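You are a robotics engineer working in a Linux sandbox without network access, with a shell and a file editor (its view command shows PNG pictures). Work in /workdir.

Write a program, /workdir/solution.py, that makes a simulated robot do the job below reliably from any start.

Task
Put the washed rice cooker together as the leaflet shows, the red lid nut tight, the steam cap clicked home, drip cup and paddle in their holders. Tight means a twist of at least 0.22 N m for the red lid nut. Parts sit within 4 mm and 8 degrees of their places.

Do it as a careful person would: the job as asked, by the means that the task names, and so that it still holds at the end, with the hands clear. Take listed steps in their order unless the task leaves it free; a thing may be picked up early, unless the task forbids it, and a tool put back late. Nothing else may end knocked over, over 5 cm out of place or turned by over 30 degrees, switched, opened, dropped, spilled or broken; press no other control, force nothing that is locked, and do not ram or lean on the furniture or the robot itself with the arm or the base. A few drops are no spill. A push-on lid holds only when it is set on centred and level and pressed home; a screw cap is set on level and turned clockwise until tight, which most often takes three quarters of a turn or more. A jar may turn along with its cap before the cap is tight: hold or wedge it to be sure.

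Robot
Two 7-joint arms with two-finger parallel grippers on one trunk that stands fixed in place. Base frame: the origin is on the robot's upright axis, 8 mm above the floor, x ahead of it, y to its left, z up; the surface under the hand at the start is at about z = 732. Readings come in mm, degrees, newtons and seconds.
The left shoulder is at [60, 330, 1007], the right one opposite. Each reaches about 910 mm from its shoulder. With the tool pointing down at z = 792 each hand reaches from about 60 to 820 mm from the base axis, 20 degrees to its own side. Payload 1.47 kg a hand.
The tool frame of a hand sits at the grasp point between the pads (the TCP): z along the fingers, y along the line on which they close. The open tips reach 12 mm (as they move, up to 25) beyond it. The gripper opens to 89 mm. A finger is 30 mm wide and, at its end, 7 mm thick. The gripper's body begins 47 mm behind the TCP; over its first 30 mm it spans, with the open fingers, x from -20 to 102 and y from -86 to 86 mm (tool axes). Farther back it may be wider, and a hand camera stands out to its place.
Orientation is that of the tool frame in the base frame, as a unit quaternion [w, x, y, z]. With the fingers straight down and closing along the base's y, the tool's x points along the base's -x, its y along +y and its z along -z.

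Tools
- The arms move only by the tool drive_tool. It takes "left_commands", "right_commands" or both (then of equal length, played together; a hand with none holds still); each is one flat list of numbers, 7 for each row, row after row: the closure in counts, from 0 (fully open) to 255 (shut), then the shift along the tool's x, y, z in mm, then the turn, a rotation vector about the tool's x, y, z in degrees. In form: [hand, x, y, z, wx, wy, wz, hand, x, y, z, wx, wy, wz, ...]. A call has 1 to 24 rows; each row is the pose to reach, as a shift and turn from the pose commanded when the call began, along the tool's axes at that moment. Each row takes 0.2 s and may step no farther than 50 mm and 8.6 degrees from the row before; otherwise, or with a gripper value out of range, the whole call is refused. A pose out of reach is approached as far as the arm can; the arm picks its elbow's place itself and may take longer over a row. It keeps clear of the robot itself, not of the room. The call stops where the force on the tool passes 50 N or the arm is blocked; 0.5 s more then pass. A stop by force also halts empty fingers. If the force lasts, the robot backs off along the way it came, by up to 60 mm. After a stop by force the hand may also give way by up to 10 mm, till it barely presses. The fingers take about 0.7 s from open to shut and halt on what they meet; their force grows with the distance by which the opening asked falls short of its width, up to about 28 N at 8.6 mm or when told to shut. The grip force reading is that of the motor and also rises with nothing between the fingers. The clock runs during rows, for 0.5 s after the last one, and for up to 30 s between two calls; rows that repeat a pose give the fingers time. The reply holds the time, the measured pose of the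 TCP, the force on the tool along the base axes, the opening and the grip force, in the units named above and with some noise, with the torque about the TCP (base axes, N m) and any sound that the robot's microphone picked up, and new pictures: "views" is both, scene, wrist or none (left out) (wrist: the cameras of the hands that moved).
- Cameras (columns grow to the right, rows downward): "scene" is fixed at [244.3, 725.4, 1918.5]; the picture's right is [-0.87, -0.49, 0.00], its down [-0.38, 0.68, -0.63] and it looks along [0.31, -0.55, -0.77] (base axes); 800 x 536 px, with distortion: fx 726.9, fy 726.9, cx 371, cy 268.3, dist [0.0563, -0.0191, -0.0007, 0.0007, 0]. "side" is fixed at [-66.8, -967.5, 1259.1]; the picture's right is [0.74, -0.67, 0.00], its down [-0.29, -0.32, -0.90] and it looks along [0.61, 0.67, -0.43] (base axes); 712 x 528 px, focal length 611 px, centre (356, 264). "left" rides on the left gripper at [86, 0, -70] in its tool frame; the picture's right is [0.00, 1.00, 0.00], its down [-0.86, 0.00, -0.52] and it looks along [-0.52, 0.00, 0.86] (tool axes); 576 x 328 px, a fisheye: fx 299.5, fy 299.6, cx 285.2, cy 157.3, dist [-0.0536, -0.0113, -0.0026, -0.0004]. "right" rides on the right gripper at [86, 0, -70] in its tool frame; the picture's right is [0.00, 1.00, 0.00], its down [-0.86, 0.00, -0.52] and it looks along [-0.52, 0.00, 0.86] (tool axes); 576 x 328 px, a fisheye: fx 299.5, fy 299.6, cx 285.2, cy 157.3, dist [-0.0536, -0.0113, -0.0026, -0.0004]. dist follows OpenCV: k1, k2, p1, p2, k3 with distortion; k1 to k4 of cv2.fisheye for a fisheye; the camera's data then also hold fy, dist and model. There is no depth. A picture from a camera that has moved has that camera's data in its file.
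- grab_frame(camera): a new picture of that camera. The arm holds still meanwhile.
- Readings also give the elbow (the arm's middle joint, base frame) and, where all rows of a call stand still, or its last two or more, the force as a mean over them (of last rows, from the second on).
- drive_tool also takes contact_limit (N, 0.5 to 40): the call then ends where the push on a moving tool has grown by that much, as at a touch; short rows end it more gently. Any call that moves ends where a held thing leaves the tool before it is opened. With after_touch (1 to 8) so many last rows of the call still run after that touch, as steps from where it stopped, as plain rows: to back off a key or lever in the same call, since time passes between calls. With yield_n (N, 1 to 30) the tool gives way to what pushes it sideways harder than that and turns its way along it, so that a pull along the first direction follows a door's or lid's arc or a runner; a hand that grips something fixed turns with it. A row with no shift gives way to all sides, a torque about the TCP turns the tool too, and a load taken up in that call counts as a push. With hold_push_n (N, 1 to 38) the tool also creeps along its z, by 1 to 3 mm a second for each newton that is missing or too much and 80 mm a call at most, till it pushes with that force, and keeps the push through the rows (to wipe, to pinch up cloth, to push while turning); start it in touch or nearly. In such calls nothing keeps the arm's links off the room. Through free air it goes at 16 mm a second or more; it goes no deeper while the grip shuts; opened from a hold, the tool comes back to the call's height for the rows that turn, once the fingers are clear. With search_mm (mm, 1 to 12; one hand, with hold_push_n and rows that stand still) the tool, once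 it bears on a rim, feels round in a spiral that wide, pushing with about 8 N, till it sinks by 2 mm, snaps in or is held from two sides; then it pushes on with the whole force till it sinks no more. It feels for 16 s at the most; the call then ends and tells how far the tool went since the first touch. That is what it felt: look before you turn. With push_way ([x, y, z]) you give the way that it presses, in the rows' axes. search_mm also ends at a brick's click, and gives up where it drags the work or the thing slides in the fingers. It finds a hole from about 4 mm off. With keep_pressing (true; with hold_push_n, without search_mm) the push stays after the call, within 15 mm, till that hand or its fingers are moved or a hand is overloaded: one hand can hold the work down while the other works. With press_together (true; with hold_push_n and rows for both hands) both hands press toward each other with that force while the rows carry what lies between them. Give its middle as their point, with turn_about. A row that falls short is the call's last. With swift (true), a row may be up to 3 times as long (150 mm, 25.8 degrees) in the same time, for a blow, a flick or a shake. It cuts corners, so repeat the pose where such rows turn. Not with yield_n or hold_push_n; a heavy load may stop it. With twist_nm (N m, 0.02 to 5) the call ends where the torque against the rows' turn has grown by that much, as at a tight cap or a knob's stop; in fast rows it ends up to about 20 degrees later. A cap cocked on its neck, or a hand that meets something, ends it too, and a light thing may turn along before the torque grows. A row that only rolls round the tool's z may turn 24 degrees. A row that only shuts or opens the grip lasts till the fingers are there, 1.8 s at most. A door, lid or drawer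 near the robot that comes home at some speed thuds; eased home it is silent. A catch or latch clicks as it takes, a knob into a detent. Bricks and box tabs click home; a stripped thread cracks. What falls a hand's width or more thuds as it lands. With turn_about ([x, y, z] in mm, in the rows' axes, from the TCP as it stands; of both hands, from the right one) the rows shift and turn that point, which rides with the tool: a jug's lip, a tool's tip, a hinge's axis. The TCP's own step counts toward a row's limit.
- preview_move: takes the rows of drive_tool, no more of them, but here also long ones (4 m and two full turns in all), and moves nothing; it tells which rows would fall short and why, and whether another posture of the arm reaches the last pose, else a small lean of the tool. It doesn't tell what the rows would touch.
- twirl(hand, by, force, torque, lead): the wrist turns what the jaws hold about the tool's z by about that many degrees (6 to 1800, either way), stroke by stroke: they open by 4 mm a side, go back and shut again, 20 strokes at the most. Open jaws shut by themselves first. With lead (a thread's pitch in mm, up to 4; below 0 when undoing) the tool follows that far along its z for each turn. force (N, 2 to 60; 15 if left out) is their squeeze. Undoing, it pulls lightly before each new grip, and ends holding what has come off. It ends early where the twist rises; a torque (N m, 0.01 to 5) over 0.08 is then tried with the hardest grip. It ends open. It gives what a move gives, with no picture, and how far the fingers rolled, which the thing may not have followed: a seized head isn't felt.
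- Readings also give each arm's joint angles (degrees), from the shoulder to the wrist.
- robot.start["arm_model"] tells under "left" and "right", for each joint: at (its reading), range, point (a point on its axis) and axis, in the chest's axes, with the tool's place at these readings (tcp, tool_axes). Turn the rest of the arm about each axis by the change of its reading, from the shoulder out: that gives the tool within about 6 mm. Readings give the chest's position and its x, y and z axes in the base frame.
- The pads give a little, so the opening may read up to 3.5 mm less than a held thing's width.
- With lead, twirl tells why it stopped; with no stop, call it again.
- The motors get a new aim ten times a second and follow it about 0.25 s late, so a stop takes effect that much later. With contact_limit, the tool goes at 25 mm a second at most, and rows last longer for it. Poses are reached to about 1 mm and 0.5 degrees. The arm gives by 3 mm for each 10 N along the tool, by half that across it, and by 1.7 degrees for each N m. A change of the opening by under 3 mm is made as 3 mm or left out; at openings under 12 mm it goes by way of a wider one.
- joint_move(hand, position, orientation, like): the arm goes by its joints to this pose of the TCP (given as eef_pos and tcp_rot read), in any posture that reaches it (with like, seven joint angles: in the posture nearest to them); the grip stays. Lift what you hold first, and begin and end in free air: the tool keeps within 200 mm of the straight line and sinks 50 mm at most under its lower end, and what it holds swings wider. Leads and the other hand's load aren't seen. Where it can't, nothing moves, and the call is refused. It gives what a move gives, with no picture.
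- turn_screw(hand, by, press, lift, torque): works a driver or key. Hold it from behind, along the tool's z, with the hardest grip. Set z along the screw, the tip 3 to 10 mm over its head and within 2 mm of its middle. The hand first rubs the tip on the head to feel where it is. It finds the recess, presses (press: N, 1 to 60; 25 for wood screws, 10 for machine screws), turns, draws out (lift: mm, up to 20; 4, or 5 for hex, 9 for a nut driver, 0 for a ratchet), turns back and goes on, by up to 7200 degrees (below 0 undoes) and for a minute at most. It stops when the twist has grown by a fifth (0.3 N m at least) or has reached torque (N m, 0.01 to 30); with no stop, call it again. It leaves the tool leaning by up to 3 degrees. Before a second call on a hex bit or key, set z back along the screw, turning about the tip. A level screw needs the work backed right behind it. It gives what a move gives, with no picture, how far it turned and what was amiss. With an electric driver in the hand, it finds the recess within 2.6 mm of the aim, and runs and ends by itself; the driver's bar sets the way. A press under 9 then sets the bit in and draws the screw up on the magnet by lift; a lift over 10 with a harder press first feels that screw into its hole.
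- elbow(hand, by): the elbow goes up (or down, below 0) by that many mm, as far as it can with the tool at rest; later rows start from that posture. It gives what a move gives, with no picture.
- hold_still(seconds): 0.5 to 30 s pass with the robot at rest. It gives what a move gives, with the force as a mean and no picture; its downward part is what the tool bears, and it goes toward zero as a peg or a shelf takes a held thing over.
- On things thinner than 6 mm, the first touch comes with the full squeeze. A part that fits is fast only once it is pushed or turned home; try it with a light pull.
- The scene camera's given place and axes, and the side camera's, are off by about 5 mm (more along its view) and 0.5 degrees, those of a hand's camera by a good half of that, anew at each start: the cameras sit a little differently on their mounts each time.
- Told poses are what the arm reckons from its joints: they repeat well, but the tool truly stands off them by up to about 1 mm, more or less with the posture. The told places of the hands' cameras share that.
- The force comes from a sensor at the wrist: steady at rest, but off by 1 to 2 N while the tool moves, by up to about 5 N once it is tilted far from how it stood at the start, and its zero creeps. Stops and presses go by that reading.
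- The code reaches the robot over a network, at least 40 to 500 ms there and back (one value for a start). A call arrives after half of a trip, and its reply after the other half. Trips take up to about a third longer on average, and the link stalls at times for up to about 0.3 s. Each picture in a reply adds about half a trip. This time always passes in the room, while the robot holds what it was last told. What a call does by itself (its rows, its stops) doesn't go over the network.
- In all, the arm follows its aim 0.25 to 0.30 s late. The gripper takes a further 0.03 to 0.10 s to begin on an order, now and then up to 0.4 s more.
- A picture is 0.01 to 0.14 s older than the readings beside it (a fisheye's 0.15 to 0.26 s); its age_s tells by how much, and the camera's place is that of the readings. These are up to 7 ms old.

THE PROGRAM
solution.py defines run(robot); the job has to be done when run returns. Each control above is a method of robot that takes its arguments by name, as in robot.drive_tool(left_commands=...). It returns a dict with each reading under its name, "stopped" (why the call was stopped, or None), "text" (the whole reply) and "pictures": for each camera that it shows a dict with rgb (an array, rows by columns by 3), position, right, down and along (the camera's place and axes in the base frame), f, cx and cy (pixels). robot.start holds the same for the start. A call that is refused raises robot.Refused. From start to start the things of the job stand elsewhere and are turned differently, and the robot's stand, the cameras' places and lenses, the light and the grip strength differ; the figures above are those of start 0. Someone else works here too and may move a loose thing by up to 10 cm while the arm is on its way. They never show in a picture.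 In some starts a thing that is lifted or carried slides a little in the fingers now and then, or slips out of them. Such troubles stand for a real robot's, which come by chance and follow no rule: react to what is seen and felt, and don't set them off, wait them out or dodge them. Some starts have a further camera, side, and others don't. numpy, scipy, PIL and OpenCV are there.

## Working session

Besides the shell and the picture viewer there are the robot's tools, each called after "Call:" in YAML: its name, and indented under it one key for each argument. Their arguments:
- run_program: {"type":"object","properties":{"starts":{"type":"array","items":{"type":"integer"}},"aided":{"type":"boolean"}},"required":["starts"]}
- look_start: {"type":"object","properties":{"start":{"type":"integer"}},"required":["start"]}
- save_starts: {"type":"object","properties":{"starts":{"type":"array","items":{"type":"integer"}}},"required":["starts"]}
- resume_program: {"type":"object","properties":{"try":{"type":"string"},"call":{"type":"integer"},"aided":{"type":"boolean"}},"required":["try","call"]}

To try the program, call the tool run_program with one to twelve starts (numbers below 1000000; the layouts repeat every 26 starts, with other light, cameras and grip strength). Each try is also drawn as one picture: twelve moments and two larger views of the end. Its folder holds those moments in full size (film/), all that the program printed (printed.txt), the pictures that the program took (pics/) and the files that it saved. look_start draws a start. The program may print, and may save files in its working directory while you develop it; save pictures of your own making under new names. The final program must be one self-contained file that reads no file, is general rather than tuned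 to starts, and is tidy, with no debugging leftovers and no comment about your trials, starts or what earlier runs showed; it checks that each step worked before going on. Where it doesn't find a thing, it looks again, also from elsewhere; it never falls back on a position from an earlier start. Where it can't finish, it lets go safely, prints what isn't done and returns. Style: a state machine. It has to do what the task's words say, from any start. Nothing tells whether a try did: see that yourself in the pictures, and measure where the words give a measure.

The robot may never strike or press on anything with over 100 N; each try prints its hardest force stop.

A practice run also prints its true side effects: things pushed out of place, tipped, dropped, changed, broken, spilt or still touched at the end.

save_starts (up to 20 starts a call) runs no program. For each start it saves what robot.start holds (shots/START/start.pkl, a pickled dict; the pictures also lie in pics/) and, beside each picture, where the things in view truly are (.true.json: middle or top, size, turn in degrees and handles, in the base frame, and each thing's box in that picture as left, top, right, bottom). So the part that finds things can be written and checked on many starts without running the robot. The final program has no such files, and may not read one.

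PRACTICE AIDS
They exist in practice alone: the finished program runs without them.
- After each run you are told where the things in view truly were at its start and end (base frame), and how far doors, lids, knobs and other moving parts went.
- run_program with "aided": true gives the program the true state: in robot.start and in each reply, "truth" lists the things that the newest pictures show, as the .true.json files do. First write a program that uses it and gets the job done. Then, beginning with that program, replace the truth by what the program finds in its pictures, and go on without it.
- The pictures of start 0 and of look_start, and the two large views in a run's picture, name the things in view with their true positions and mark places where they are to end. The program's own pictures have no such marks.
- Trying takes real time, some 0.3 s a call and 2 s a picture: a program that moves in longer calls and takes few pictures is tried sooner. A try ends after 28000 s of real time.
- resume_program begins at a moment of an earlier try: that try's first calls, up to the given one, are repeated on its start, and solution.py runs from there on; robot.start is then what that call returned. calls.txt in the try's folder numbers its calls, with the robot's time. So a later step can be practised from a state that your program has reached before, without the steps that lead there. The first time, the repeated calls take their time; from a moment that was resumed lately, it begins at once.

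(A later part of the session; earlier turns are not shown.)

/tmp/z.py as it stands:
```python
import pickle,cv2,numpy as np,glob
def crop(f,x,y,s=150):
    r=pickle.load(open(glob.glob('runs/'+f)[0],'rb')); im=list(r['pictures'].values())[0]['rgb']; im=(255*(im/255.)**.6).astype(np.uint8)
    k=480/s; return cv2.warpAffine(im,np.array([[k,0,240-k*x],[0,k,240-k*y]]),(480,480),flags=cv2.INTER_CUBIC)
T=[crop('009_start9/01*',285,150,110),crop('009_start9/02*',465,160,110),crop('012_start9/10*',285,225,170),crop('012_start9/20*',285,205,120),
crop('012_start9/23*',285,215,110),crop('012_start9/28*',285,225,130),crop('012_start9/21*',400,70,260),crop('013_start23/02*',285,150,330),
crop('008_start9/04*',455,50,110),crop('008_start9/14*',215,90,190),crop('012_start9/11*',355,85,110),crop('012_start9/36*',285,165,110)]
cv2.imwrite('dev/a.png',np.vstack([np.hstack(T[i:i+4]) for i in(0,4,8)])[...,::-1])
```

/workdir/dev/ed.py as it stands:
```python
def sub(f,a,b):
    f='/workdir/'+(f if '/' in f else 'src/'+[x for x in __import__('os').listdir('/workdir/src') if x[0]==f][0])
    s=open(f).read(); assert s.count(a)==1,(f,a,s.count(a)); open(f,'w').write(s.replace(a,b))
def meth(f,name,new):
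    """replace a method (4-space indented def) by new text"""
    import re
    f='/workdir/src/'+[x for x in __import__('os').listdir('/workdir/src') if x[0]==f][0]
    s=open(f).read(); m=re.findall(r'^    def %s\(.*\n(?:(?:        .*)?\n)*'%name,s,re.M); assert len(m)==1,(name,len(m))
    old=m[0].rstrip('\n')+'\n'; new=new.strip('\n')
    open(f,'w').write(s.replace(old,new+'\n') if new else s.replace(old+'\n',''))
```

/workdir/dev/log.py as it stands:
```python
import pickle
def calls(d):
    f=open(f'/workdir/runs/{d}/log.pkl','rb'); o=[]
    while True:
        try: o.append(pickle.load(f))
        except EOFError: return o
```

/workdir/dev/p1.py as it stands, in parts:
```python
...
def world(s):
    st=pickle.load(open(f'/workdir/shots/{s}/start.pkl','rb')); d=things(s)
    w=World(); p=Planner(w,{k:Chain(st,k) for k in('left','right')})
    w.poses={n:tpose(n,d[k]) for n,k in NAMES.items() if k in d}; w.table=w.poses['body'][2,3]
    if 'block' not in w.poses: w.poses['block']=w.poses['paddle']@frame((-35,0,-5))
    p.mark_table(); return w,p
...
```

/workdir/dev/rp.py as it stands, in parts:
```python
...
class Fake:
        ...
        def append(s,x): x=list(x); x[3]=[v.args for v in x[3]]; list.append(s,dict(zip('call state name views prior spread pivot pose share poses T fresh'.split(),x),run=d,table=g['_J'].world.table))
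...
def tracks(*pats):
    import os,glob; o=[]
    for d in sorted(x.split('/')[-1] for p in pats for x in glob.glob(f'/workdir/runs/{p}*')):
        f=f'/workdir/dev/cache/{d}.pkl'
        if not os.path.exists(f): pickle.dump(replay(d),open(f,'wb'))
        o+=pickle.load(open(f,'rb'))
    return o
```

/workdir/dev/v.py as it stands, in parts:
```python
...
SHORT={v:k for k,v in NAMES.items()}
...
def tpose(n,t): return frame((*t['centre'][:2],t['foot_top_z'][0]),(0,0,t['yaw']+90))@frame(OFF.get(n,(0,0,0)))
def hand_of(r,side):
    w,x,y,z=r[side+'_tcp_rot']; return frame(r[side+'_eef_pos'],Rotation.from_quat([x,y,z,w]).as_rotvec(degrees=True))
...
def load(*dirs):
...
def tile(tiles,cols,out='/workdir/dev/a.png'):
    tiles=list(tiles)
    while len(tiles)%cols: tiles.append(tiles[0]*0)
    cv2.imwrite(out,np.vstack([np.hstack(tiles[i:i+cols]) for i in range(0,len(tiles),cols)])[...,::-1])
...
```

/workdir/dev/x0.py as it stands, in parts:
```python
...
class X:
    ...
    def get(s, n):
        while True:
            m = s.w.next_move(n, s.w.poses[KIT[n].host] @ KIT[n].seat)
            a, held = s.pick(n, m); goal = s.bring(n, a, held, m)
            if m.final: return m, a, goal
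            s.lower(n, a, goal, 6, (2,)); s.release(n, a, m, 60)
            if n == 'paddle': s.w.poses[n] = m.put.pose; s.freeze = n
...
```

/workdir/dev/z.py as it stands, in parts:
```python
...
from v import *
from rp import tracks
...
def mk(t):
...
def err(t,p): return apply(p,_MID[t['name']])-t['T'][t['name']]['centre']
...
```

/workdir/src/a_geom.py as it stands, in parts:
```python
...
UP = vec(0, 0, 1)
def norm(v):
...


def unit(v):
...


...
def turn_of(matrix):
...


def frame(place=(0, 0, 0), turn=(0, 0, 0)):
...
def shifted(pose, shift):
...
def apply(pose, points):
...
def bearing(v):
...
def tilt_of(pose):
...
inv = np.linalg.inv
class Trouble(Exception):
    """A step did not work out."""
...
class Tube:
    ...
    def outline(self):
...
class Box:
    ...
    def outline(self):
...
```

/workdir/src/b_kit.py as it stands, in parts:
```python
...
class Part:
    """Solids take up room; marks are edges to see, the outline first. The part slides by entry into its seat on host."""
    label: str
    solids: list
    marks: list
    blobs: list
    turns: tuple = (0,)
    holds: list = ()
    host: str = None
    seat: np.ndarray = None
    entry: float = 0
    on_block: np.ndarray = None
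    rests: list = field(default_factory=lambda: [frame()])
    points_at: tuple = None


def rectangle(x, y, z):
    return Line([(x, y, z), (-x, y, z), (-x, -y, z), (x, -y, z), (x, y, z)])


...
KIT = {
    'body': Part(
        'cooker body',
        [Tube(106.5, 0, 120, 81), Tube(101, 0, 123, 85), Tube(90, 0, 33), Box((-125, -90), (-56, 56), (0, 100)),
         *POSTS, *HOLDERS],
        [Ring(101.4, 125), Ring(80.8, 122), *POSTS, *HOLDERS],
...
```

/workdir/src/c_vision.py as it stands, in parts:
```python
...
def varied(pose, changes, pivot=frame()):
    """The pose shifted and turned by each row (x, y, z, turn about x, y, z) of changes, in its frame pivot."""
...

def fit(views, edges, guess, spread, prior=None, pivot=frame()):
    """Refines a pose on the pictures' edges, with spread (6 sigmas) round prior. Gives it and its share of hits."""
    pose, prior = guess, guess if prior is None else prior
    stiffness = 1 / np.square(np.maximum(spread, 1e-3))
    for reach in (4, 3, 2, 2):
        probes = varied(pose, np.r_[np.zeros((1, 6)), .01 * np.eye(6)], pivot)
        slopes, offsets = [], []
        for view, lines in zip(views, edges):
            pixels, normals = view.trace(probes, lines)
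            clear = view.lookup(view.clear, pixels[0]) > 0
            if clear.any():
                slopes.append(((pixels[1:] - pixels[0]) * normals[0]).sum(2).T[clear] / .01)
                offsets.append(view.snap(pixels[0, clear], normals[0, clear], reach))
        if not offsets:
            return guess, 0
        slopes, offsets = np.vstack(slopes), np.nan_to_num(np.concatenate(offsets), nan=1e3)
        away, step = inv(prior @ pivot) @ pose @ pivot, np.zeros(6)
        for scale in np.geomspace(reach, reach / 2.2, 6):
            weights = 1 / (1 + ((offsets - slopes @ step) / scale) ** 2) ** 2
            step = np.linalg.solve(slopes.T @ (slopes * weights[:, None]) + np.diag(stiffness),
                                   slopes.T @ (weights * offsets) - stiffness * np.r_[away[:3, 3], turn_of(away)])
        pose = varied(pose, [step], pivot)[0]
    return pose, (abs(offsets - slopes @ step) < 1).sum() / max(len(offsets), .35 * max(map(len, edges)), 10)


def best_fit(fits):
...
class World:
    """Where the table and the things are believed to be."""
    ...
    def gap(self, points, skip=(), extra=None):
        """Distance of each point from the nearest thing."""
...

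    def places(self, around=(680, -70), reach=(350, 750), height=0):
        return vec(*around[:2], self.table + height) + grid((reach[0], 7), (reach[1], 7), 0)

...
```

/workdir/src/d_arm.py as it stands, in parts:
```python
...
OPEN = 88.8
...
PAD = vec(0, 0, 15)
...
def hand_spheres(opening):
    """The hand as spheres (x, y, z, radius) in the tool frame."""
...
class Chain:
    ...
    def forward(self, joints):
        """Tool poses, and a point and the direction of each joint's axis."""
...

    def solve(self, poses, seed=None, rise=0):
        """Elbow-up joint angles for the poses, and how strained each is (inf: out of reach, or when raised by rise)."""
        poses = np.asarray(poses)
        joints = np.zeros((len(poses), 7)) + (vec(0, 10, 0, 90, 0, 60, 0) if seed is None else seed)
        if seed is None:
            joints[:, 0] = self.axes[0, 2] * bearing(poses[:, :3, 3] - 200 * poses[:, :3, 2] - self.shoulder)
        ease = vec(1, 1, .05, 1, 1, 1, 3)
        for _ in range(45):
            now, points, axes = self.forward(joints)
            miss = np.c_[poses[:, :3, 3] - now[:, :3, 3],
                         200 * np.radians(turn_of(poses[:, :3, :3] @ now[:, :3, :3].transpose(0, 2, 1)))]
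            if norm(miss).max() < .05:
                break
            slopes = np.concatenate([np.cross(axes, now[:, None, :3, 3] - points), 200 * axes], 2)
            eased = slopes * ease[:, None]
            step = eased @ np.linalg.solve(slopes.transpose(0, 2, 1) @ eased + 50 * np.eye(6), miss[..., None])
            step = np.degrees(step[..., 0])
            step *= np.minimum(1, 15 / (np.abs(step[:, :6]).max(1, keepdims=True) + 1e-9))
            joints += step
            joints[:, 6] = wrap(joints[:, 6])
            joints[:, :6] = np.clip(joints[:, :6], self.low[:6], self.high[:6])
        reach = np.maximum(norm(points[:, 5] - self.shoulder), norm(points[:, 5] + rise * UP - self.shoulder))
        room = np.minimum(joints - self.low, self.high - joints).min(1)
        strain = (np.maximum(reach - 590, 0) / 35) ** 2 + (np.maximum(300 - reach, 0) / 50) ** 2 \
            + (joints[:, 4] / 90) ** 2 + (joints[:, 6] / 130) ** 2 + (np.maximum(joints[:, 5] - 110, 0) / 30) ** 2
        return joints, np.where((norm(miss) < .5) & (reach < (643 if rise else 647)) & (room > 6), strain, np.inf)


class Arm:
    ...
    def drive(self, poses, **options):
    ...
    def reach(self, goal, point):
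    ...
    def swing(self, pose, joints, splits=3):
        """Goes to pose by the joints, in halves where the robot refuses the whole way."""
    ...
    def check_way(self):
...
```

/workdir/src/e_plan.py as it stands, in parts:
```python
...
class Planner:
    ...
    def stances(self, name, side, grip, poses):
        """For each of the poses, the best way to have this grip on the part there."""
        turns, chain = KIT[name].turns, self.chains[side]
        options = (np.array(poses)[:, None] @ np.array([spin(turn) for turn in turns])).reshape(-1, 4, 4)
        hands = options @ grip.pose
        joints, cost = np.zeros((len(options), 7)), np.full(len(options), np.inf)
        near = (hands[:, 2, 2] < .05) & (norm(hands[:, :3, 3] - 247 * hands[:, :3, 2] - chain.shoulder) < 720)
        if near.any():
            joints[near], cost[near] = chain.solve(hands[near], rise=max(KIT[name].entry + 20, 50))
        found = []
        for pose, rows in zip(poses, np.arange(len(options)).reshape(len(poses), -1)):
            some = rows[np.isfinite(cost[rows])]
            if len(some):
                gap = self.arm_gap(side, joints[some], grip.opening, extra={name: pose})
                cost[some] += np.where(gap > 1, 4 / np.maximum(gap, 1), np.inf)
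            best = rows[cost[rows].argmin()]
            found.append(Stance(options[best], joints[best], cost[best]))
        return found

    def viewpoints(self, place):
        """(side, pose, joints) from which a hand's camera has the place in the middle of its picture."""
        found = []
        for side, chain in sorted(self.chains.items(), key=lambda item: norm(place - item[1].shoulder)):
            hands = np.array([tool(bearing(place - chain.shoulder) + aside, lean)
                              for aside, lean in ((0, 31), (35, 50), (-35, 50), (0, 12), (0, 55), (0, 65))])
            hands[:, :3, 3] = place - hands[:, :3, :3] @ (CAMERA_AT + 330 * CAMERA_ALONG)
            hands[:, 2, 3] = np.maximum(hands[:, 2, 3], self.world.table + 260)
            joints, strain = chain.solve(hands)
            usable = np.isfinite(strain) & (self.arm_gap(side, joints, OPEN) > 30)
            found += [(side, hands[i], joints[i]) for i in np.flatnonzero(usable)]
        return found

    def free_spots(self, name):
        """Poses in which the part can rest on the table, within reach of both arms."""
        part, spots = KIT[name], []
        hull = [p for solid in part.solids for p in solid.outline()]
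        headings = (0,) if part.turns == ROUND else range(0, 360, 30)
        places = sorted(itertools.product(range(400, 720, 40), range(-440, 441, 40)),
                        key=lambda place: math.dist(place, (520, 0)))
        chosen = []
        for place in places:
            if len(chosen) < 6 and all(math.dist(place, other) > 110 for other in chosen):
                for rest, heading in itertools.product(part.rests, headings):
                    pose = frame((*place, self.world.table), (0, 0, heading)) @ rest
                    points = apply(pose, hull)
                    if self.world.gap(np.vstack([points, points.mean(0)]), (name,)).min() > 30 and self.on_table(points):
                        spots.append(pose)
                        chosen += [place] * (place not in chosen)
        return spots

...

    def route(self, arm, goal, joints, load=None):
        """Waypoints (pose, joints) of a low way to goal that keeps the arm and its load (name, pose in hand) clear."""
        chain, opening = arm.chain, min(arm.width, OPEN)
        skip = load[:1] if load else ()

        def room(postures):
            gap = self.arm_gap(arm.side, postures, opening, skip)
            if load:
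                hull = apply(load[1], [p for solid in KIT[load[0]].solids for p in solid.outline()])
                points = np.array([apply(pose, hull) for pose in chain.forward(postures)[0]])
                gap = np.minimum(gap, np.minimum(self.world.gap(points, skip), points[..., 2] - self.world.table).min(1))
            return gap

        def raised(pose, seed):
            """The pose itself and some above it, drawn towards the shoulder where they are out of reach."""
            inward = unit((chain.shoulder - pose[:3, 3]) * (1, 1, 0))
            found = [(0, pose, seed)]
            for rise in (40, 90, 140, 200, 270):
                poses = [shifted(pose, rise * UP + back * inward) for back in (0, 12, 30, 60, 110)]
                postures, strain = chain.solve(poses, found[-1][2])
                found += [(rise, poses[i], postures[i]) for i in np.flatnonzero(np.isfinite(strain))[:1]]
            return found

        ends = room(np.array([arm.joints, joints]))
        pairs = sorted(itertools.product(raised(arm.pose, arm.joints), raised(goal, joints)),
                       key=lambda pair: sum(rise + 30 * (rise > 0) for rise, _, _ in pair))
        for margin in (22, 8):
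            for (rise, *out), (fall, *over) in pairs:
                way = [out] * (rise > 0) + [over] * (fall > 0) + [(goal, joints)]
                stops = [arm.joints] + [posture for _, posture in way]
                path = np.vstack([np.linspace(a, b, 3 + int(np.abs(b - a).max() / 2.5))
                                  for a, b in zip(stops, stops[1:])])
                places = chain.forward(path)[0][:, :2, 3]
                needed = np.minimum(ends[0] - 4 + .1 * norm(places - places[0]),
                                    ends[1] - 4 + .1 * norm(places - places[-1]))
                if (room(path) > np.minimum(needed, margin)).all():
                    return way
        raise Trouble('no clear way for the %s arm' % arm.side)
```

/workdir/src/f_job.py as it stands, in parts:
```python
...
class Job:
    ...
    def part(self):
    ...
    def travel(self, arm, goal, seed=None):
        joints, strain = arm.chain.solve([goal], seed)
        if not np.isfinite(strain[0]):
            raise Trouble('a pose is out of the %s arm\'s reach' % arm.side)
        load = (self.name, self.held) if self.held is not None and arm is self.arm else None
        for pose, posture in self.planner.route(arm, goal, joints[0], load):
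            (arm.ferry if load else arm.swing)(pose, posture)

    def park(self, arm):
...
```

View /workdir/runs/022_start1/film/06_630s.png

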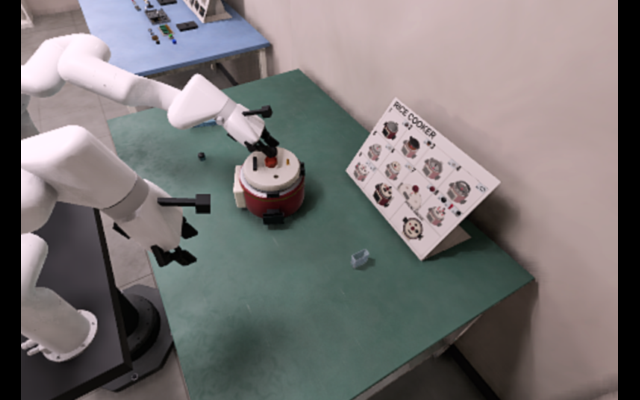

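View /workdir/dev/a.png

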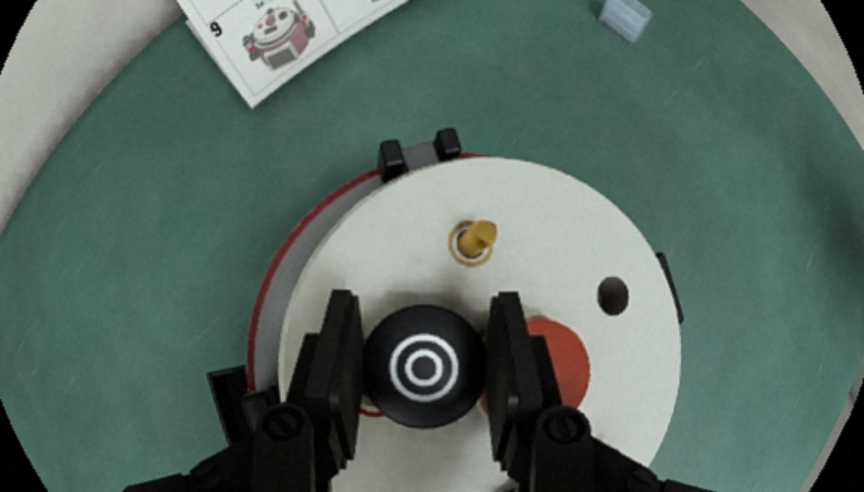

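```bash
cd /workdir/dev; python - <<'E'
from v import *
from log import calls
C=calls('022_start1')
T={}
for i in range(276):
    r=C[i][2]
    if isinstance(r,dict) and 'truth' in r and r.get('pictures'): T.update({SHORT[t['name']]:t for t in r['truth'] if t['name'] in SHORT})
w=World(); w.poses={n:tpose(n,t) for n,t in T.items()}; print({n:w.poses[n][:3,3] for n in('body','lid','nut','cap')}, bearing(w.poses['body'][:3,0]))
held=inv(hand_of(C[287][2],'left'))@w.poses['cap']
aim=hand_of(C[291][2],'left'); rows=np.array(C[292][1]['left_commands']).reshape(-1,7)
hull=np.array([p for s in KIT['cap'].solids for p in s.outline()]); S=hand_spheres(38)
for r in rows:
    p=aim@frame(r[1:4],r[4:]); print(p[:3,3],'%.1f %.1f'%(w.gap(apply(p@held,hull),('cap',)).min(),(w.gap(apply(p,S[:,:3]),('cap',))-S[:,3]).min()))
print(C[292][2]['text'])
E
```

```text
{'body': array([ 712.5, -100.5,  744. ]), 'lid': array([713., -98., 884.]), 'nut': array([713., -99., 908.]), 'cap': array([620., 391., 754.])} 0.0
[ 720.05   80.63 1012.14] 105.4 100.0
[ 720.48   75.08 1010.46] 100.9 99.2
[ 721.09   66.07 1007.64] 93.0 91.2
[ 721.74   53.92 1003.71] 81.9 80.7
[722.27  39.08 998.75] 69.1 68.7
[722.53  22.11 992.92] 54.4 56.8
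[722.41   3.65 986.52] 39.4 47.9
[721.87 -15.64 979.93] 30.0 41.5
[720.97 -35.07 973.62] 23.6 27.3
[719.82 -54.   968.05] 10.5 9.5
[718.6  -71.83 963.62] 0.8 3.2
[717.5  -88.09 960.6 ] -10.1 0.6
[ 716.69 -102.42  959.08] -9.8 1.0
[ 716.28 -114.59  958.94] -6.6 5.0
[ 716.27 -124.52  959.92] 0.5 7.1
[ 716.59 -132.27  961.6 ] 2.6 11.7
[ 717.1  -137.98  963.54] 8.2 16.5
[ 717.63 -141.85  965.29] 12.7 20.1
[ 718.02 -144.08  966.5 ] 15.4 22.2
[ 718.16 -144.81  966.93] 16.3 22.9
time: 493.6
left_eef_pos: [730.4, -133.2, 976.2]
left_tcp_rot: [0.143, 0.848, -0.357, 0.366]
left_contact_force: [16.2, 5.8, 6.9]
left_wrist_torque: [0.05, -0.24, 0.09]
left_width: 37.3
left_grasp_force: 22.8
left_joint angles: [51.0, 48.7, -26.7, 67.4, 52.9, 27.6, -44.0]
left_elbow: [235.9, 150.0, 1164.8]
right_eef_pos: [401.1, -459.3, 1079.7]
right_tcp_rot: [0.03, 0.97, -0.17, 0.173]
right_contact_force: [0.3, 0.6, 0.1]
right_wrist_torque: [-0.08, 0.08, -0.03]
right_width: 54.7
right_grasp_force: 0.1
right_joint angles: [-20.6, -38.9, -0.3, 138.8, 0.2, 59.9, -1.1]
right_elbow: [-73.8, -280.1, 1268.1]
left joints allow a turn about the tool's z of: [180.0, -220.0]
chest position: [0.3, 0.3, 1007.1]
chest axes: [[1.0, 0.0, -0.0002], [0.0, 1.0, -0.0002], [0.0002, 0.0002, 1.0]]
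```

```bash
cd /workdir; for s in 12 3 8 7 6 4; do echo "#### $s"; grep -n "see_held" runs/022_start$s/printed.txt | awk '$5<0.7' | awk '!seen[$4]++' | cut -c1-220; grep -n "Trouble\|heard" runs/022_start$s/printed.txt | cut -c1-200 | head -8; done
```

```text
#### 12
44:   track see_held pot 0.29 d [-2.5  0.2  2.2] [-0.4  2.3 -0.9] err [  0.7 -17.2  26.1] yaw -1.0 tilt 2.6/14 | prior err [ -1.7 -16.2  27.9] yaw -1.4 tilt 0.2/14
269:Trouble: the inner pot does not go into its seat
274:Trouble: the inner pot slipped out of the fingers
#### 3
142:   track see_held gasket 0.67 d [-0.3 -0.7  1.2] [-0.3 -0.3  0.2] err [-0.3  0.4 -0.3] yaw -0.0 tilt 0.3/0 | prior err [ 0.6 -0.   0.5] yaw -0.0 tilt 0.1/0
225:   track see_held lid 0.19 d [ 0.4 -0.2  1.8] [1.6 1.3 0.6] err [-0.1 -1.7 11.4] yaw -0.9 tilt 2.0/0 | prior err [-0.5 -0.5 11.9] yaw 0.1 tilt 0.1/0
544:   track see_held weight 0.62 d [ 1.4 -0.5 -0.2] [ 0.7 -3.2  0.8] err [-0.2 -0.3  0.4] yaw -0.0 tilt 3.5/0 | prior err [-0.8 -1.  -0.7] yaw -0.0 tilt 0.2/0
117:Trouble: the sealing gasket slipped out of the fingers
471:      .386 r [255.   -1.9   0.3   2.9  -0.    0.    0. ]  [ 686.1 -293.6  949.2] F [-4.1 -1.6 16.7] T0.07 w 0.0  heard: snap
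607:Trouble: a pose is out of the left arm's reach
#### 8
275:   track see_held lid 0.13 d [ 1.  -0.3  0.3] [ 0.8 -0.9 -0.7] err [ 1.9 -2.8 14.9] yaw -0.8 tilt 1.4/4 | prior err [ 1.3 -2.6 14.6] yaw -1.3 tilt 0.2/4
662:   track see_held paddle 0.57 d [-4.5 -0.4 -2.2] [ 0.5 -2.   0.3] err [ 0.5 -1.5 -2. ] yaw -0.2 tilt 2.1/5 | prior err [-0.3 -2.7 -7.4] yaw 0.4 tilt 0.2/5
72:Trouble: the fingers did not close on the steaming insert
176:Trouble: the right arm was stopped on its way: stopped in row 6 (right hand): the held thing left the tool; the commanded pose is now the measured one
205:      .165 r [255.   23.7  -0.2 -87.    0.2   0.    0.2]  [ 780.3 -464.9  917.6] F [ 0.4 -0.1 -0.1] T0.01 w 0.0 stopped in row 8 (right hand): the held thing left the tool; the comma heard: thud
206:Trouble: the right arm was stopped on its way: stopped in row 8 (right hand): the held thing left the tool; the commanded pose is now the measured one
507:      .415 r [255.   -2.1  -0.9   2.8  -0.    0.    0. ]  [ 687.1 -235.7  945. ] F [-0.9  0.3 10.9] T0.02 w 0.0  heard: snap
557:      .453 l [175.   0.   0.  -0.   0.   0.  -0.]  [737.3 -67.5 930.7] F [ 0.1  0.6 -0.9] T-0.09 w 28.1  heard: thud
#### 7
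134:   track see_held gasket 0.67 d [-0.2 -1.  -0.7] [0.8 0.8 0.2] err [ 0.3  0.1 -1. ] yaw -0.0 tilt 0.9/0 | prior err [ 1.1 -0.7 -0.6] yaw -0.0 tilt 0.2/0
412:   track see_held pin 0.67 d [ 1.  -0.2 -0.5] [-0.5  0.5 -0.2] err [0.5 0.3 0.3] yaw -0.0 tilt 0.6/1 | prior err [-0.2  0.8 -0.5] yaw -0.0 tilt 0.1/1
523:   track see_held paddle 0.22 d [ 0.2 -0.2  1.5] [0.1 2.  0.3] err [  0.1  -2.  -35.5] yaw -0.4 tilt 2.1/15 | prior err [  0.   -1.8 -34.3] yaw -0.2 tilt 0.1/15
35:Trouble: the fingers did not close on the inner pot
391:      .310 l [255.   -2.8   0.    2.1   0.    0.    0. ]  [ 657.8 -220.6  947. ] F [-2.3  2.9 16.7] T-0.02 w 0.0  heard: snap
737:      .614 r J [-25  31   3  82  59  94  62]  [ 643.6 -333.3 1032.5] F [-0.3  0.4  0.4] T-0.05 w 34.5  heard: thud
#### 6
62:   track see_held pot 0.61 d [ 1.5 -0.9  1. ] [ 2.  -4.1  0.7] err [-3.8 -2.6  5.4] yaw -0.5 tilt 4.7/3 | prior err [-2.7 -5.3  8.3] yaw -1.3 tilt 0.2/3
547:   track see_held weight 0.56 d [-1.5 -0.  -2. ] [ 0.2 -0.1  0.1] err [-2.  -1.4 13.7] yaw -0.0 tilt 0.3/0 | prior err [ 0.  -2.6 12.7] yaw -0.0 tilt 0.1/0
901:   track see_held paddle 0.69 d [ 1.3 -0.2 -2.2] [-0.5 -0.8  0.5] err [-0.1 -2.5 -1.7] yaw -0.1 tilt 0.9/1 | prior err [ 0.1 -0.5 -1.6] yaw -0.4 tilt 0.2/1
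34:Trouble: the fingers did not close on the inner pot
485:      .402 l [255.   -2.3   0.3   2.7  -0.    0.    0. ]  [ 664.8 -130.1  947.2] F [-0.6  1.5 19.2] T-0.02 w 0.0  heard: snap
765:Trouble: the pressure weight does not go into its seat
#### 4
337:      .265 r [ 255.   -48.6  287.8 -145.     1.9   -7.5   -5.4]  [719.9 -57.5 952.4] F [0.4 0.3 0.3] T0.00 w 0.0 stopped in row 20 (right hand): the held thing left the tool; the comm heard: thud
338:Trouble: the right arm was stopped on its way: stopped in row 20 (right hand): the held thing left the tool; the commanded pose is now the measured one
370:Trouble: the fingers did not close on the steam cap
394:Trouble: the fingers did not close on the steam cap
417:Trouble: the fingers did not close on the steam cap
449:Trouble: the fingers did not close on the steam cap
471:Trouble: the fingers did not close on the steam cap
```

```bash
cd /workdir; sed -n 36,46p runs/022_start12/printed.txt | cut -c1-200; echo; sed -n 217,226p runs/022_start3/printed.txt | cut -c1-200; echo; sed -n 515,524p runs/022_start7/printed.txt | cut -c1-200; echo;  sed -n 540,548p runs/022_start6/printed.txt | cut -c1-200; cd dev; python - <<'E'
from log import calls
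C=calls('022_start12')
for k,kw,r in C[40:48]:
    if k=='grab_frame': print([t for t in r['truth'] if t['name']=='inner pot'])
E
(python -c "
from rp import tracks
tracks('022_start12','022_start3','022_start7')" &  python -c "
from rp import tracks
tracks('022_start6','022_start8','022_start4')"; wait)
```

```text
      .37 l [255.   0.  -0.   0.  -0.  -0.  -0.]  [857.7 216.8 867.3] F [0.2 0.  0. ] T0.01 w 12.9 
== carry ['pot'] call 37 t 79 cpu 19
      .38 l [255.   32.   -0.1 -38.4  -0.   -0.   -0. ]  [857.8 216.6 917. ] F [-0.2  0.3 -4.7] T-0.02 w 14.9 
      .39 l [255.   25.1  -0.4 -30.8  -0.3   0.2  -0.1]  [857.5 217.2 957. ] F [-0.1  0.2 -4.9] T-0.01 w 14.9 
      .40 l [ 255.    13.   179.8 -107.9   -0.3   -2.5    0.6]  [ 781.6   43.7 1048.5] F [-0.6  0.8 -4.9] T-0.05 w 18.2 
      .41 l [ 255.   -18.2  122.  -142.3    3.5    2.2   -4.2]  [ 668.7  -67.2 1150.3] F [-0.7  0.4 -4.5] T-0.03 w 18.5 
      .42 l [255.  -89.6   0.3 107.6  -0.    0.   -0. ]  [ 669.6  -67.5 1010.1] F [ 0.1 -0.5 -2.7] T0.05 w 15.5 
== align ['pot'] call 42 t 95 cpu 19
   track see_held pot 0.29 d [-2.5  0.2  2.2] [-0.4  2.3 -0.9] err [  0.7 -17.2  26.1] yaw -1.0 tilt 2.6/14 | prior err [ -1.7 -16.2  27.9] yaw -1.4 tilt 0.2/14
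   track see_cooker body 0.57 d [0.1 0.3 0. ] [-0.  0. -0.] err [-0.3  0.6  0.3] yaw -0.2 tilt 0.0/0 | prior err [-0.4  0.3  0.3] yaw -0.2 tilt 0.0/0
== lower ['pot'] call 44 t 97 cpu 19

      .170 r [175.    8.3   0.   31.1  -0.   -0.   -0. ] {'contact_limit': 4} [ 463.3 -697.9  796.1] F [ 0.2 -0.3 -0.5] T0.02 w 28.1 
      .171 r [255.  -0.   0.  -0.  -0.  -0.  -0.]  [ 463.3 -698.   796.1] F [0.3 0.2 0.6] T0.09 w 14.0 
== carry ['lid'] call 171 t 301 cpu 17
      .172 r [255.  -12.9  -0.  -48.3  -0.   -0.   -0. ]  [ 463.4 -698.1  846.1] F [ 0.3 -0.3 -2.5] T0.02 w 14.0 
      .173 r [ 255.  -250.  -112.6  -55.5   -0.2    1.1   -1. ]  [ 614.6 -494.5  964.6] F [ 0.3 -0.2 -2.5] T0.01 w 14.0 
      .174 r [ 255.  -279.7   22.7  -56.9   -0.3   -1.1   -1.3]  [ 632.4 -235.4 1086.8] F [ 0.4 -0.1 -2.4] T0.03 w 14.0 
      .175 r [255.   23.3   0.2  86.9   0.   -0.   -0. ]  [ 632.6 -236.3  996.9] F [ 0.1 -0.2 -2.4] T0.01 w 14.0 
== align ['lid'] call 175 t 315 cpu 17
   track see_held lid 0.19 d [ 0.4 -0.2  1.8] [1.6 1.3 0.6] err [-0.1 -1.7 11.4] yaw -0.9 tilt 2.0/0 | prior err [-0.5 -0.5 11.9] yaw 0.1 tilt 0.1/0
   track see_cooker body 0.36 d [-0.3 -0.8 -0.1] [ 0. -0.  0.] err [ 0.2 -1.   1.6] yaw 0.3 tilt 0.0/0 | prior err [ 0.6 -0.2  1.6] yaw 0.3 tilt 0.0/0

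      .401 r [255.   0.   0.   0.   0.   0.  -0.]  [596.5  48.9 772. ] F [-0.1  0.7  0.2] T-0.02 w 20.4 
== carry ['paddle'] call 401 t 624 cpu 30
      .402 r [255.   21.1  -0.  -45.3   0.    0.   -0. ]  [596.8  48.8 821.9] F [ 0.2  0.6 -2.1] T0.02 w 20.4 
      .403 r [ 255.   114.     0.  -243.8    0.    -0.4    0. ]  [ 596.5   48.1 1091.7] F [-0.2  0.3 -0.1] T-0.01 w 20.4 
      .404 r [255.   94.1 150.8  84.9  -2.7 -44.   35.2]  [ 625.8 -142.6 1054.8] F [0.3 1.2 1.4] T0.05 w 20.4 
      .405 r [ 255.   129.5   66.4 -158.1   21.6  -44.    21.4]  [ 644.2 -329.2 1158.6] F [-0.1  0.7 -0.1] T-0.03 w 20.4 
      .406 r [255.  181.3   0.1  84.5   0.    0.   -0. ]  [ 643.6 -329.5  958.1] F [-0.2  0.8  0.5] T-0.02 w 18.9 
== align ['paddle'] call 406 t 643 cpu 30
   track see_held paddle 0.22 d [ 0.2 -0.2  1.5] [0.1 2.  0.3] err [  0.1  -2.  -35.5] yaw -0.4 tilt 2.1/15 | prior err [  0.   -1.8 -34.3] yaw -0.2 tilt 0.1/15
   track see_cooker body 0.75 d [-0.8 -2.1 -0.9] [ 0.  -0.  -0.3] err [ 0.3 -1.2  0.1] yaw -0.4 tilt 0.0/0 | prior err [1.3 0.8 1. ] yaw -0.1 tilt 0.0/0

      .441 l [255.  -0.   0.   0.   0.  -0.   0.]  [651.2 303.  776.3] F [-0.2 -0.5  1.3] T0.05 w 25.7 
== carry ['weight'] call 441 t 713 cpu 28
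      .442 l [255.   25.    0.  -43.3   0.   -0.    0. ]  [651.5 303.3 826. ] F [-0.3 -0.4  0.3] T0.04 w 25.7 
      .443 l [255.  111.  179.8 -36.2  -6.2   0.1  12.8]  [729.6 123.2 913.2] F [0.3 0.1 0.4] T0.00 w 25.7 
      .444 l [255.   72.  198.6 -82.3  -8.5  -0.   12.7]  [ 701.1  -76.7 1016.5] F [0.3 0.5 0.7] T-0.01 w 25.7 
      .445 l [255.  -19.9  -0.   34.7  -0.    0.   -0. ]  [701.  -75.8 975. ] F [0.6 0.7 0.4] T-0.03 w 25.7 
== align ['weight'] call 445 t 725 cpu 28
   track see_held weight 0.56 d [-1.5 -0.  -2. ] [ 0.2 -0.1  0.1] err [-2.  -1.4 13.7] yaw -0.0 tilt 0.3/0 | prior err [ 0.  -2.6 12.7] yaw -0.0 tilt 0.1/0
   track see_cooker body 0.97 d [ 0.3  0.1 -0.3] [0.  0.  0.2] err [-0.2 -1.2  0.3] yaw -0.3 tilt 0.0/0 | prior err [-0.4 -1.3  0.6] yaw -0.4 tilt 0.0/0
[{'name': 'inner pot', 'centre': [677.0, -152.0, 916.0], 'size': [212.0, 176.0, 112.0], 'yaw': -89.0, 'tilt': 14, 'foot_top_z': [836.0, 996.0]}]
```

```bash
cd /workdir/dev; cat > pics.py <<'E'
"""python pics.py run:call ... : the wrist pictures at or after these calls"""
from v import *
from log import calls
tiles=[]; Cs={}
for a in sys.argv[1:]:
    d,c=a.split(':'); d=d.replace('_','_start'); C=Cs.get(d) or calls(d); Cs={d:C}
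    C=[x for x in C if not isinstance(x[2],str)]
    i=next(i for i in range(int(c),len(C)) if C[i][0]=='grab_frame'); im=list(C[i][2]['pictures'].values())[0]['rgb']
    im=cv2.resize((255*(im/255.)**.8).astype(np.uint8),(576,328)); cv2.putText(im,'%s %d'%(d,i),(3,14),0,.5,(255,0,255)); tiles.append(im)
tile(tiles,min(3,len(tiles)) if len(tiles)!=4 else 2)
E
python pics.py 022_12:42 022_3:175 022_7:406 022_6:445 022_8:215 022_6:50
```

```text
(no output)
```

View /workdir/dev/a.png

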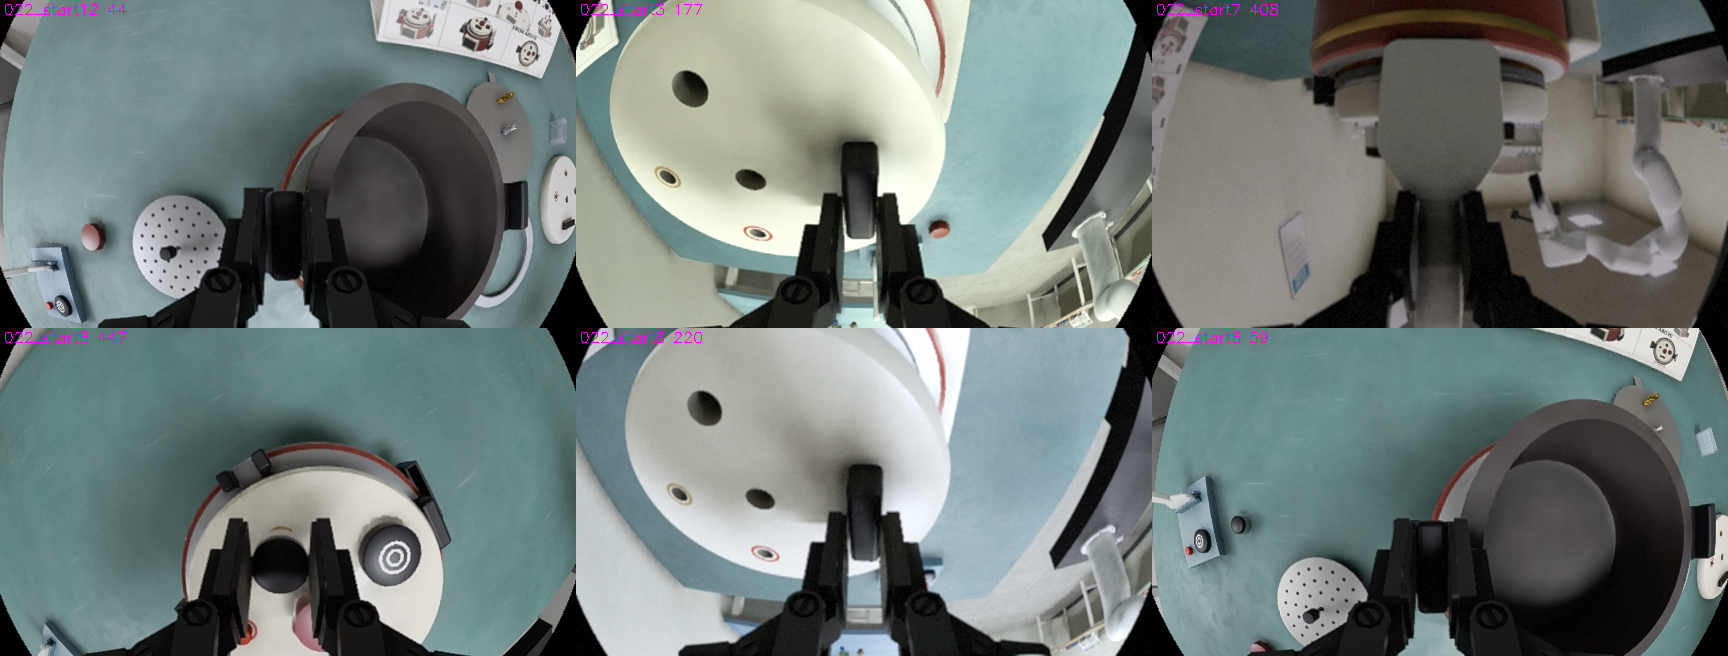

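```bash
cd /workdir/dev; cp -r ../src ../src_022; python - <<'E'
from ed import *
sub('d','''    def solve(self, poses, seed=None, rise=0):''','''    def between(self, start, end, shares):
        """Poses and joints at these shares of the way by the joints from one (pose, joints) to another."""
        weights = np.c_[1 - shares, shares]
        poses, joints = map(np.array, zip(start, end))
        offsets = (poses - self.forward(joints)[0])[:, :3, 3]
        return shifted(self.forward(weights @ joints)[0], weights @ offsets), weights @ joints

    def solve(self, poses, seed=None, rise=0):''')
meth('d','ferry','''
    def ferry(self, start, end):
        """Goes from one (pose, joints) to another, starting and ending softly so that a load is not shaken loose."""
        probe, _ = self.chain.between(start, end, np.linspace(0, 1, 11))
        steps = inv(probe[:-1]) @ probe[1:]
        count = 3 + 10 * max(norm(steps[:, :3, 3]).max() / 20, norm(turn_of(steps)).max() / 4.5)
        legs = math.ceil(count / 24)
        eased = np.sin(np.linspace(0, math.pi / 2, 1 + math.ceil(count / legs))[1:]) ** 2
        for leg in range(legs):
            self.drive(self.chain.between(start, end, (leg + eased) / legs)[0])
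            self.check_way()
''')
meth('e','arm_gap','''
    def arm_gap(self, side, poses, joints, opening, skip=(), extra=None, slim=1):
        """Room round hand and forearm in each pose; that round the fingers is counted slim times."""
        tools, points, _ = self.chains[side].forward(joints)
        spheres = hand_spheres(opening)
        centres = spheres[:, :3] @ poses[:, :3, :3].transpose(0, 2, 1) + poses[:, None, :3, 3]
        forearm = np.linspace(points[:, 5], points[:, 3], 5, axis=1) + (poses - tools)[:, None, :3, 3]
        centres, radii = np.concatenate([centres, forearm], 1), np.r_[spheres[:, 3], [55] * 5]
        gap = np.minimum(self.world.gap(centres, skip, extra), centres[..., 2] - self.world.table) - radii
        return (gap * np.where(radii < 7, slim, 1)).min(1)
''')
sub('e',"self.arm_gap(side, joints[some], grip.opening, extra={name: pose})","self.arm_gap(side, hands[some], joints[some], grip.opening, extra={name: pose}, slim=3)")
sub('e',"self.arm_gap(side, joints, OPEN) > 30","self.arm_gap(side, hands, joints, OPEN) > 30")
meth('e','route','''
    def route(self, arm, goal, joints, load=None):
        """Waypoints (pose, joints) of a low way to goal that keeps the arm and its load (name, pose in hand) clear."""
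        chain, start, end = arm.chain, (arm.aim, arm.joints), (goal, joints)
        skip = load[:1] if load else ()

        def room(poses, postures):
            gap = self.arm_gap(arm.side, poses, postures, min(arm.width, OPEN), skip)
            if load:
                points = np.array([apply(pose @ load[1], KIT[load[0]].hull) for pose in poses])
                gap = np.minimum(gap, np.minimum(self.world.gap(points, skip), points[..., 2] - self.world.table).min(1))
            return gap

        def raised(pose, seed):
            """The pose itself and some above it, drawn towards the shoulder where they are out of reach."""
            inward = unit((chain.shoulder - pose[:3, 3]) * (1, 1, 0))
            found = [(0, pose, seed)]
            for rise in (40, 90, 140, 200, 270):
                poses = [shifted(pose, rise * UP + back * inward) for back in (0, 12, 30, 60, 110)]
                postures, strain = chain.solve(poses, found[-1][2])
                found += [(rise, poses[i], postures[i]) for i in np.flatnonzero(np.isfinite(strain))[:1]]
            return [(rise, (pose, seed if load else posture)) for rise, pose, posture in found]

        ends = room(*map(np.array, zip(start, end)))
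        pairs = sorted(itertools.product(raised(*start), raised(*end)),
                       key=lambda pair: sum(rise + 30 * (rise > 0) for rise, _ in pair))
        for margin, slope in ((35 if load else 22, .25), (15, .1), (6, .05)):
            for (rise, out), (fall, over) in pairs:
                way = [start] + [out] * (rise > 0) + [over] * (fall > 0) + [end]
                poses, postures = map(np.concatenate, zip(*(
                    chain.between(a, b, np.linspace(0, 1, 6 + int(np.abs(b[1] - a[1]).max() / 2)))
                    for a, b in zip(way, way[1:]))))
                needed = np.minimum(ends[0] - 4 + slope * norm((poses - poses[0])[:, :2, 3]),
                                    ends[1] - 4 + slope * norm((poses - poses[-1])[:, :2, 3]))
                if (room(poses, postures) > np.minimum(needed, margin)).all():
                    return way
        raise Trouble('no clear way for the %s arm' % arm.side)
''')
sub('f','''        for pose, posture in self.planner.route(arm, goal, joints[0], load):
            (arm.ferry if load else arm.swing)(pose, posture)
''','''        way = self.planner.route(arm, goal, joints[0], load)
        for start, end in zip(way, way[1:]):
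            if load:
                arm.ferry(start, end)
            else:
                arm.swing(*end)
''')
sub('b','''    points_at: tuple = None

''','''    points_at: tuple = None

    def __post_init__(self):
        self.hull = np.array([point for solid in self.solids for point in solid.outline()])

''')
sub('e','''        hull = [p for solid in part.solids for p in solid.outline()]
''','')
sub('e',"apply(pose, hull)","apply(pose, part.hull)")
sub('c',"def fit(views, edges, guess, spread, prior=None, pivot=frame()):","def fit(views, edges, guess, spread, prior=None, pivot=frame(), reaches=(4, 3, 2, 2)):")
sub('c',"for reach in (4, 3, 2, 2):","for reach in reaches:")
sub('c','''    def places(self,''','''    def hunt(self, name, views, guesses, spread, pivot, reach):
        """The best fit of a thing that may be up to reach pixels off any of the guesses."""
        fits = []
        for guess in guesses:
            edges = self.edges(name, guess, views)
            fits.append(fit(views, edges, guess, spread, None, pivot, np.geomspace(reach, 2, 5).round()))
        fits.sort(key=lambda found: -found[1])
        return best_fit(fit(views, self.edges(name, pose, views), pose, spread, None, pivot) for pose, _ in fits[:6])

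    def places(self,''')
E
cat > h1.py <<'E'
from z import *
T=[t for t in tracks(*['022_start%d'%i for i in (12,3,7,6,8,4)]) if t['state']=='see_held']
seen={}
for t in T:
    k=(t['run'],t['name']); seen[k]=seen.get(k,0)+1
    if seen[k]>4 or t['share']>.8: continue
    vs,w=mk(t); n=t['name']; t0=time.time()
    prior,pivot=t['prior'],t['pivot']
    hand=vs[0].hand; piv=inv(prior)@frame(apply(hand,PAD),(0,0,bearing(hand[:3,1])-90))
    g=varied(prior,[(0,0,z,a,b,0) for z in (0,-7,-14) for a in ((0,-8,8,-16,16) if n in('pot','lid','gasket') else (0,)) for b in (0,-10,10)],piv)
    p,sh=w.hunt(n,vs,g,(4,.7,6,5 if n in('pot','lid','gasket') else 1.5,6,1.5),piv,16)
    d=inv(prior@piv)@p@piv
    print(t['run'][9:],t['call'],n,'%.2f -> %.2f'%(t['share'],sh),err(t,t['pose']).round(1),'->',err(t,p).round(1),'tilt %.0f/%d'%(tilt_of(p),t['T'][n]['tilt']),d[:3,3].round(),turn_of(d).round(),'%.1fs'%(time.time()-t0))
E
python h1.py
```

```text
12 44 pot 0.29 -> 0.89 [  0.7 -17.2  26.1] -> [-0.3 -0.3 -0.3] tilt 14/14 [ 0.  0. -5.] [-14.  -0.   1.] 0.7s
12 104 pot 0.30 -> 0.90 [  1.6 -13.   25.8] -> [-0.1  0.3 -0.4] tilt 12/12 [ 1. -0. -9.] [-11.   0.   1.] 0.7s
12 171 pot 0.27 -> 0.94 [-0.5 -9.5 26.4] -> [-0.1  0.  -0.2] tilt 9/9 [  0.  -1. -13.] [-9.  0.  0.] 0.6s
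12 235 pot 0.26 -> 0.94 [-1.4 -9.1 26.4] -> [-1.2 -0.1  0.1] tilt 7/7 [  1.  -2. -16.] [-7.  0.  0.] 0.6s
3 117 gasket 0.67 -> 0.82 [-0.3  0.4 -0.3] -> [-0.6  2.  -0.3] tilt 1/0 [ 0. -2. -2.] [1. 0. 0.] 0.5s
3 177 lid 0.19 -> 0.94 [-0.1 -1.7 11.4] -> [-0.3  0.1  0.2] tilt 0/0 [  1.  -0. -12.] [0. 0. 0.] 0.8s
3 442 weight 0.62 -> 0.88 [-0.2 -0.3  0.4] -> [-1.5 -0.1  1. ] tilt 11/0 [-1. -1.  1.] [  0. -11.  -0.] 0.1s
3 445 weight 0.80 -> 0.88 [ 0.3 -0.2  1.5] -> [-1.2  0.   1.5] tilt 8/3 [ 0. -1. -0.] [ 0. -8. -0.] 0.1s
6 59 pot 0.61 -> 0.91 [-3.8 -2.6  5.4] -> [-1.1 -2.1 -0.5] tilt 3/3 [ 0. -1. -4.] [-3.  0.  1.] 0.6s
6 62 pot 0.55 -> 0.92 [-4.4 -2.2  5.4] -> [-1.1 -2.1 -0.3] tilt 4/4 [ 1.  0. -4.] [-1.  4.  0.] 0.6s
6 208 gasket 0.75 -> 0.83 [-0.1  0.4 -1. ] -> [-0.6  1.7 -0.8] tilt 1/0 [-1. -2. -1.] [1. 1. 0.] 0.5s
6 447 weight 0.56 -> 1.00 [-2.  -1.4 13.7] -> [-2.2 -1.4  1. ] tilt 10/0 [  1.   0. -13.] [ -0. -10.   0.] 0.1s
6 503 weight 0.58 -> 1.00 [-1.9 -1.3 13.6] -> [-2.2 -1.4  1.2] tilt 10/0 [ -1.   0. -14.] [ -0. -10.   0.] 0.1s
6 568 weight 0.60 -> 0.94 [-1.4 -1.5 13.9] -> [-1.6 -1.5  0.9] tilt 10/1 [ -1.   0. -13.] [  0. -10.   0.] 0.1s
6 635 weight 0.67 -> 1.00 [-1.5 -1.1 13.8] -> [-1.8 -1.1  0.6] tilt 10/3 [ -0.   0. -15.] [  0. -10.   0.] 0.1s
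6 754 paddle 0.69 -> 0.77 [-0.1 -2.5 -1.7] -> [-0.  -2.8 -1.8] tilt 1/1 [-3. -0. -0.] [ 1. -1.  1.] 0.1s
6 757 paddle 0.71 -> 0.74 [ 0.6 -1.9 -0.8] -> [ 0.7 -1.9 -0.9] tilt 0/1 [-0. -0. -0.] [-0. -0.  1.] 0.1s
7 110 gasket 0.67 -> 0.82 [ 0.3  0.1 -1. ] -> [ 0.   2.4 -1. ] tilt 1/0 [-0. -3. -1.] [1. 0. 0.] 0.5s
7 325 pin 0.67 -> 0.88 [0.5 0.3 0.3] -> [1.3 0.1 3.3] tilt 1/1 [-2. -1.  4.] [ 1.  0. -0.] 0.1s
7 408 paddle 0.22 -> 0.47 [  0.1  -2.  -35.5] -> [ -2.1 -13.1 -36. ] tilt 17/15 [ 0.  1. -0.] [-0. 17.  1.] 0.1s
7 474 paddle 0.25 -> 0.39 [ -1.3  -0.9 -40.7] -> [ -1.8  -0.4 -58.1] tilt 5/18 [ -3.   1. -18.] [-1. -5.  1.] 0.1s
7 540 paddle 0.30 -> 0.41 [ -0.4   0.1 -41.9] -> [ -0.6  -4.4 -48.1] tilt 6/18 [ 1. -0. -5.] [0. 6. 0.] 0.1s
7 631 cup 0.76 -> 0.78 [ 0.1 -1.  -1.5] -> [ 0.  -1.3 -1.7] tilt 2/0 [ 1.  0. -1.] [-0. -2.  1.] 0.2s
8 220 lid 0.13 -> 0.89 [ 1.9 -2.8 14.9] -> [ 0.8 -0.6  0.2] tilt 3/4 [  1.  -0. -11.] [ 4. -0.  1.] 0.8s
8 297 nut 0.71 -> 0.76 [ 0.8 -0.4  0.4] -> [ 1.2 -0.3  0.9] tilt 1/0 [-0. -0.  1.] [ 0.  1. -0.] 0.1s
8 431 pin 0.75 -> 0.91 [-0.1 -0.5  0.3] -> [-2.4  1.   4.3] tilt 1/8 [-1. -0.  5.] [-0. -9. -0.] 0.1s
8 534 paddle 0.57 -> 0.73 [ 0.5 -1.5 -2. ] -> [ 1.8  7.  -0.1] tilt 7/5 [15. -0.  8.] [-1.  7.  0.] 0.1s
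8 597 paddle 0.67 -> 0.66 [ 0.9 -1.8 -0.6] -> [ 1.9  5.6 -0.1] tilt 10/3 [14.  0.  3.] [-0. 10.  1.] 0.1s
8 654 cup 0.78 -> 0.77 [-0.6 -1.1 -1.5] -> [ 3.  20.  -7.1] tilt 62/0 [  4.  -0. -13.] [-0. 62. -0.] 0.2s
```

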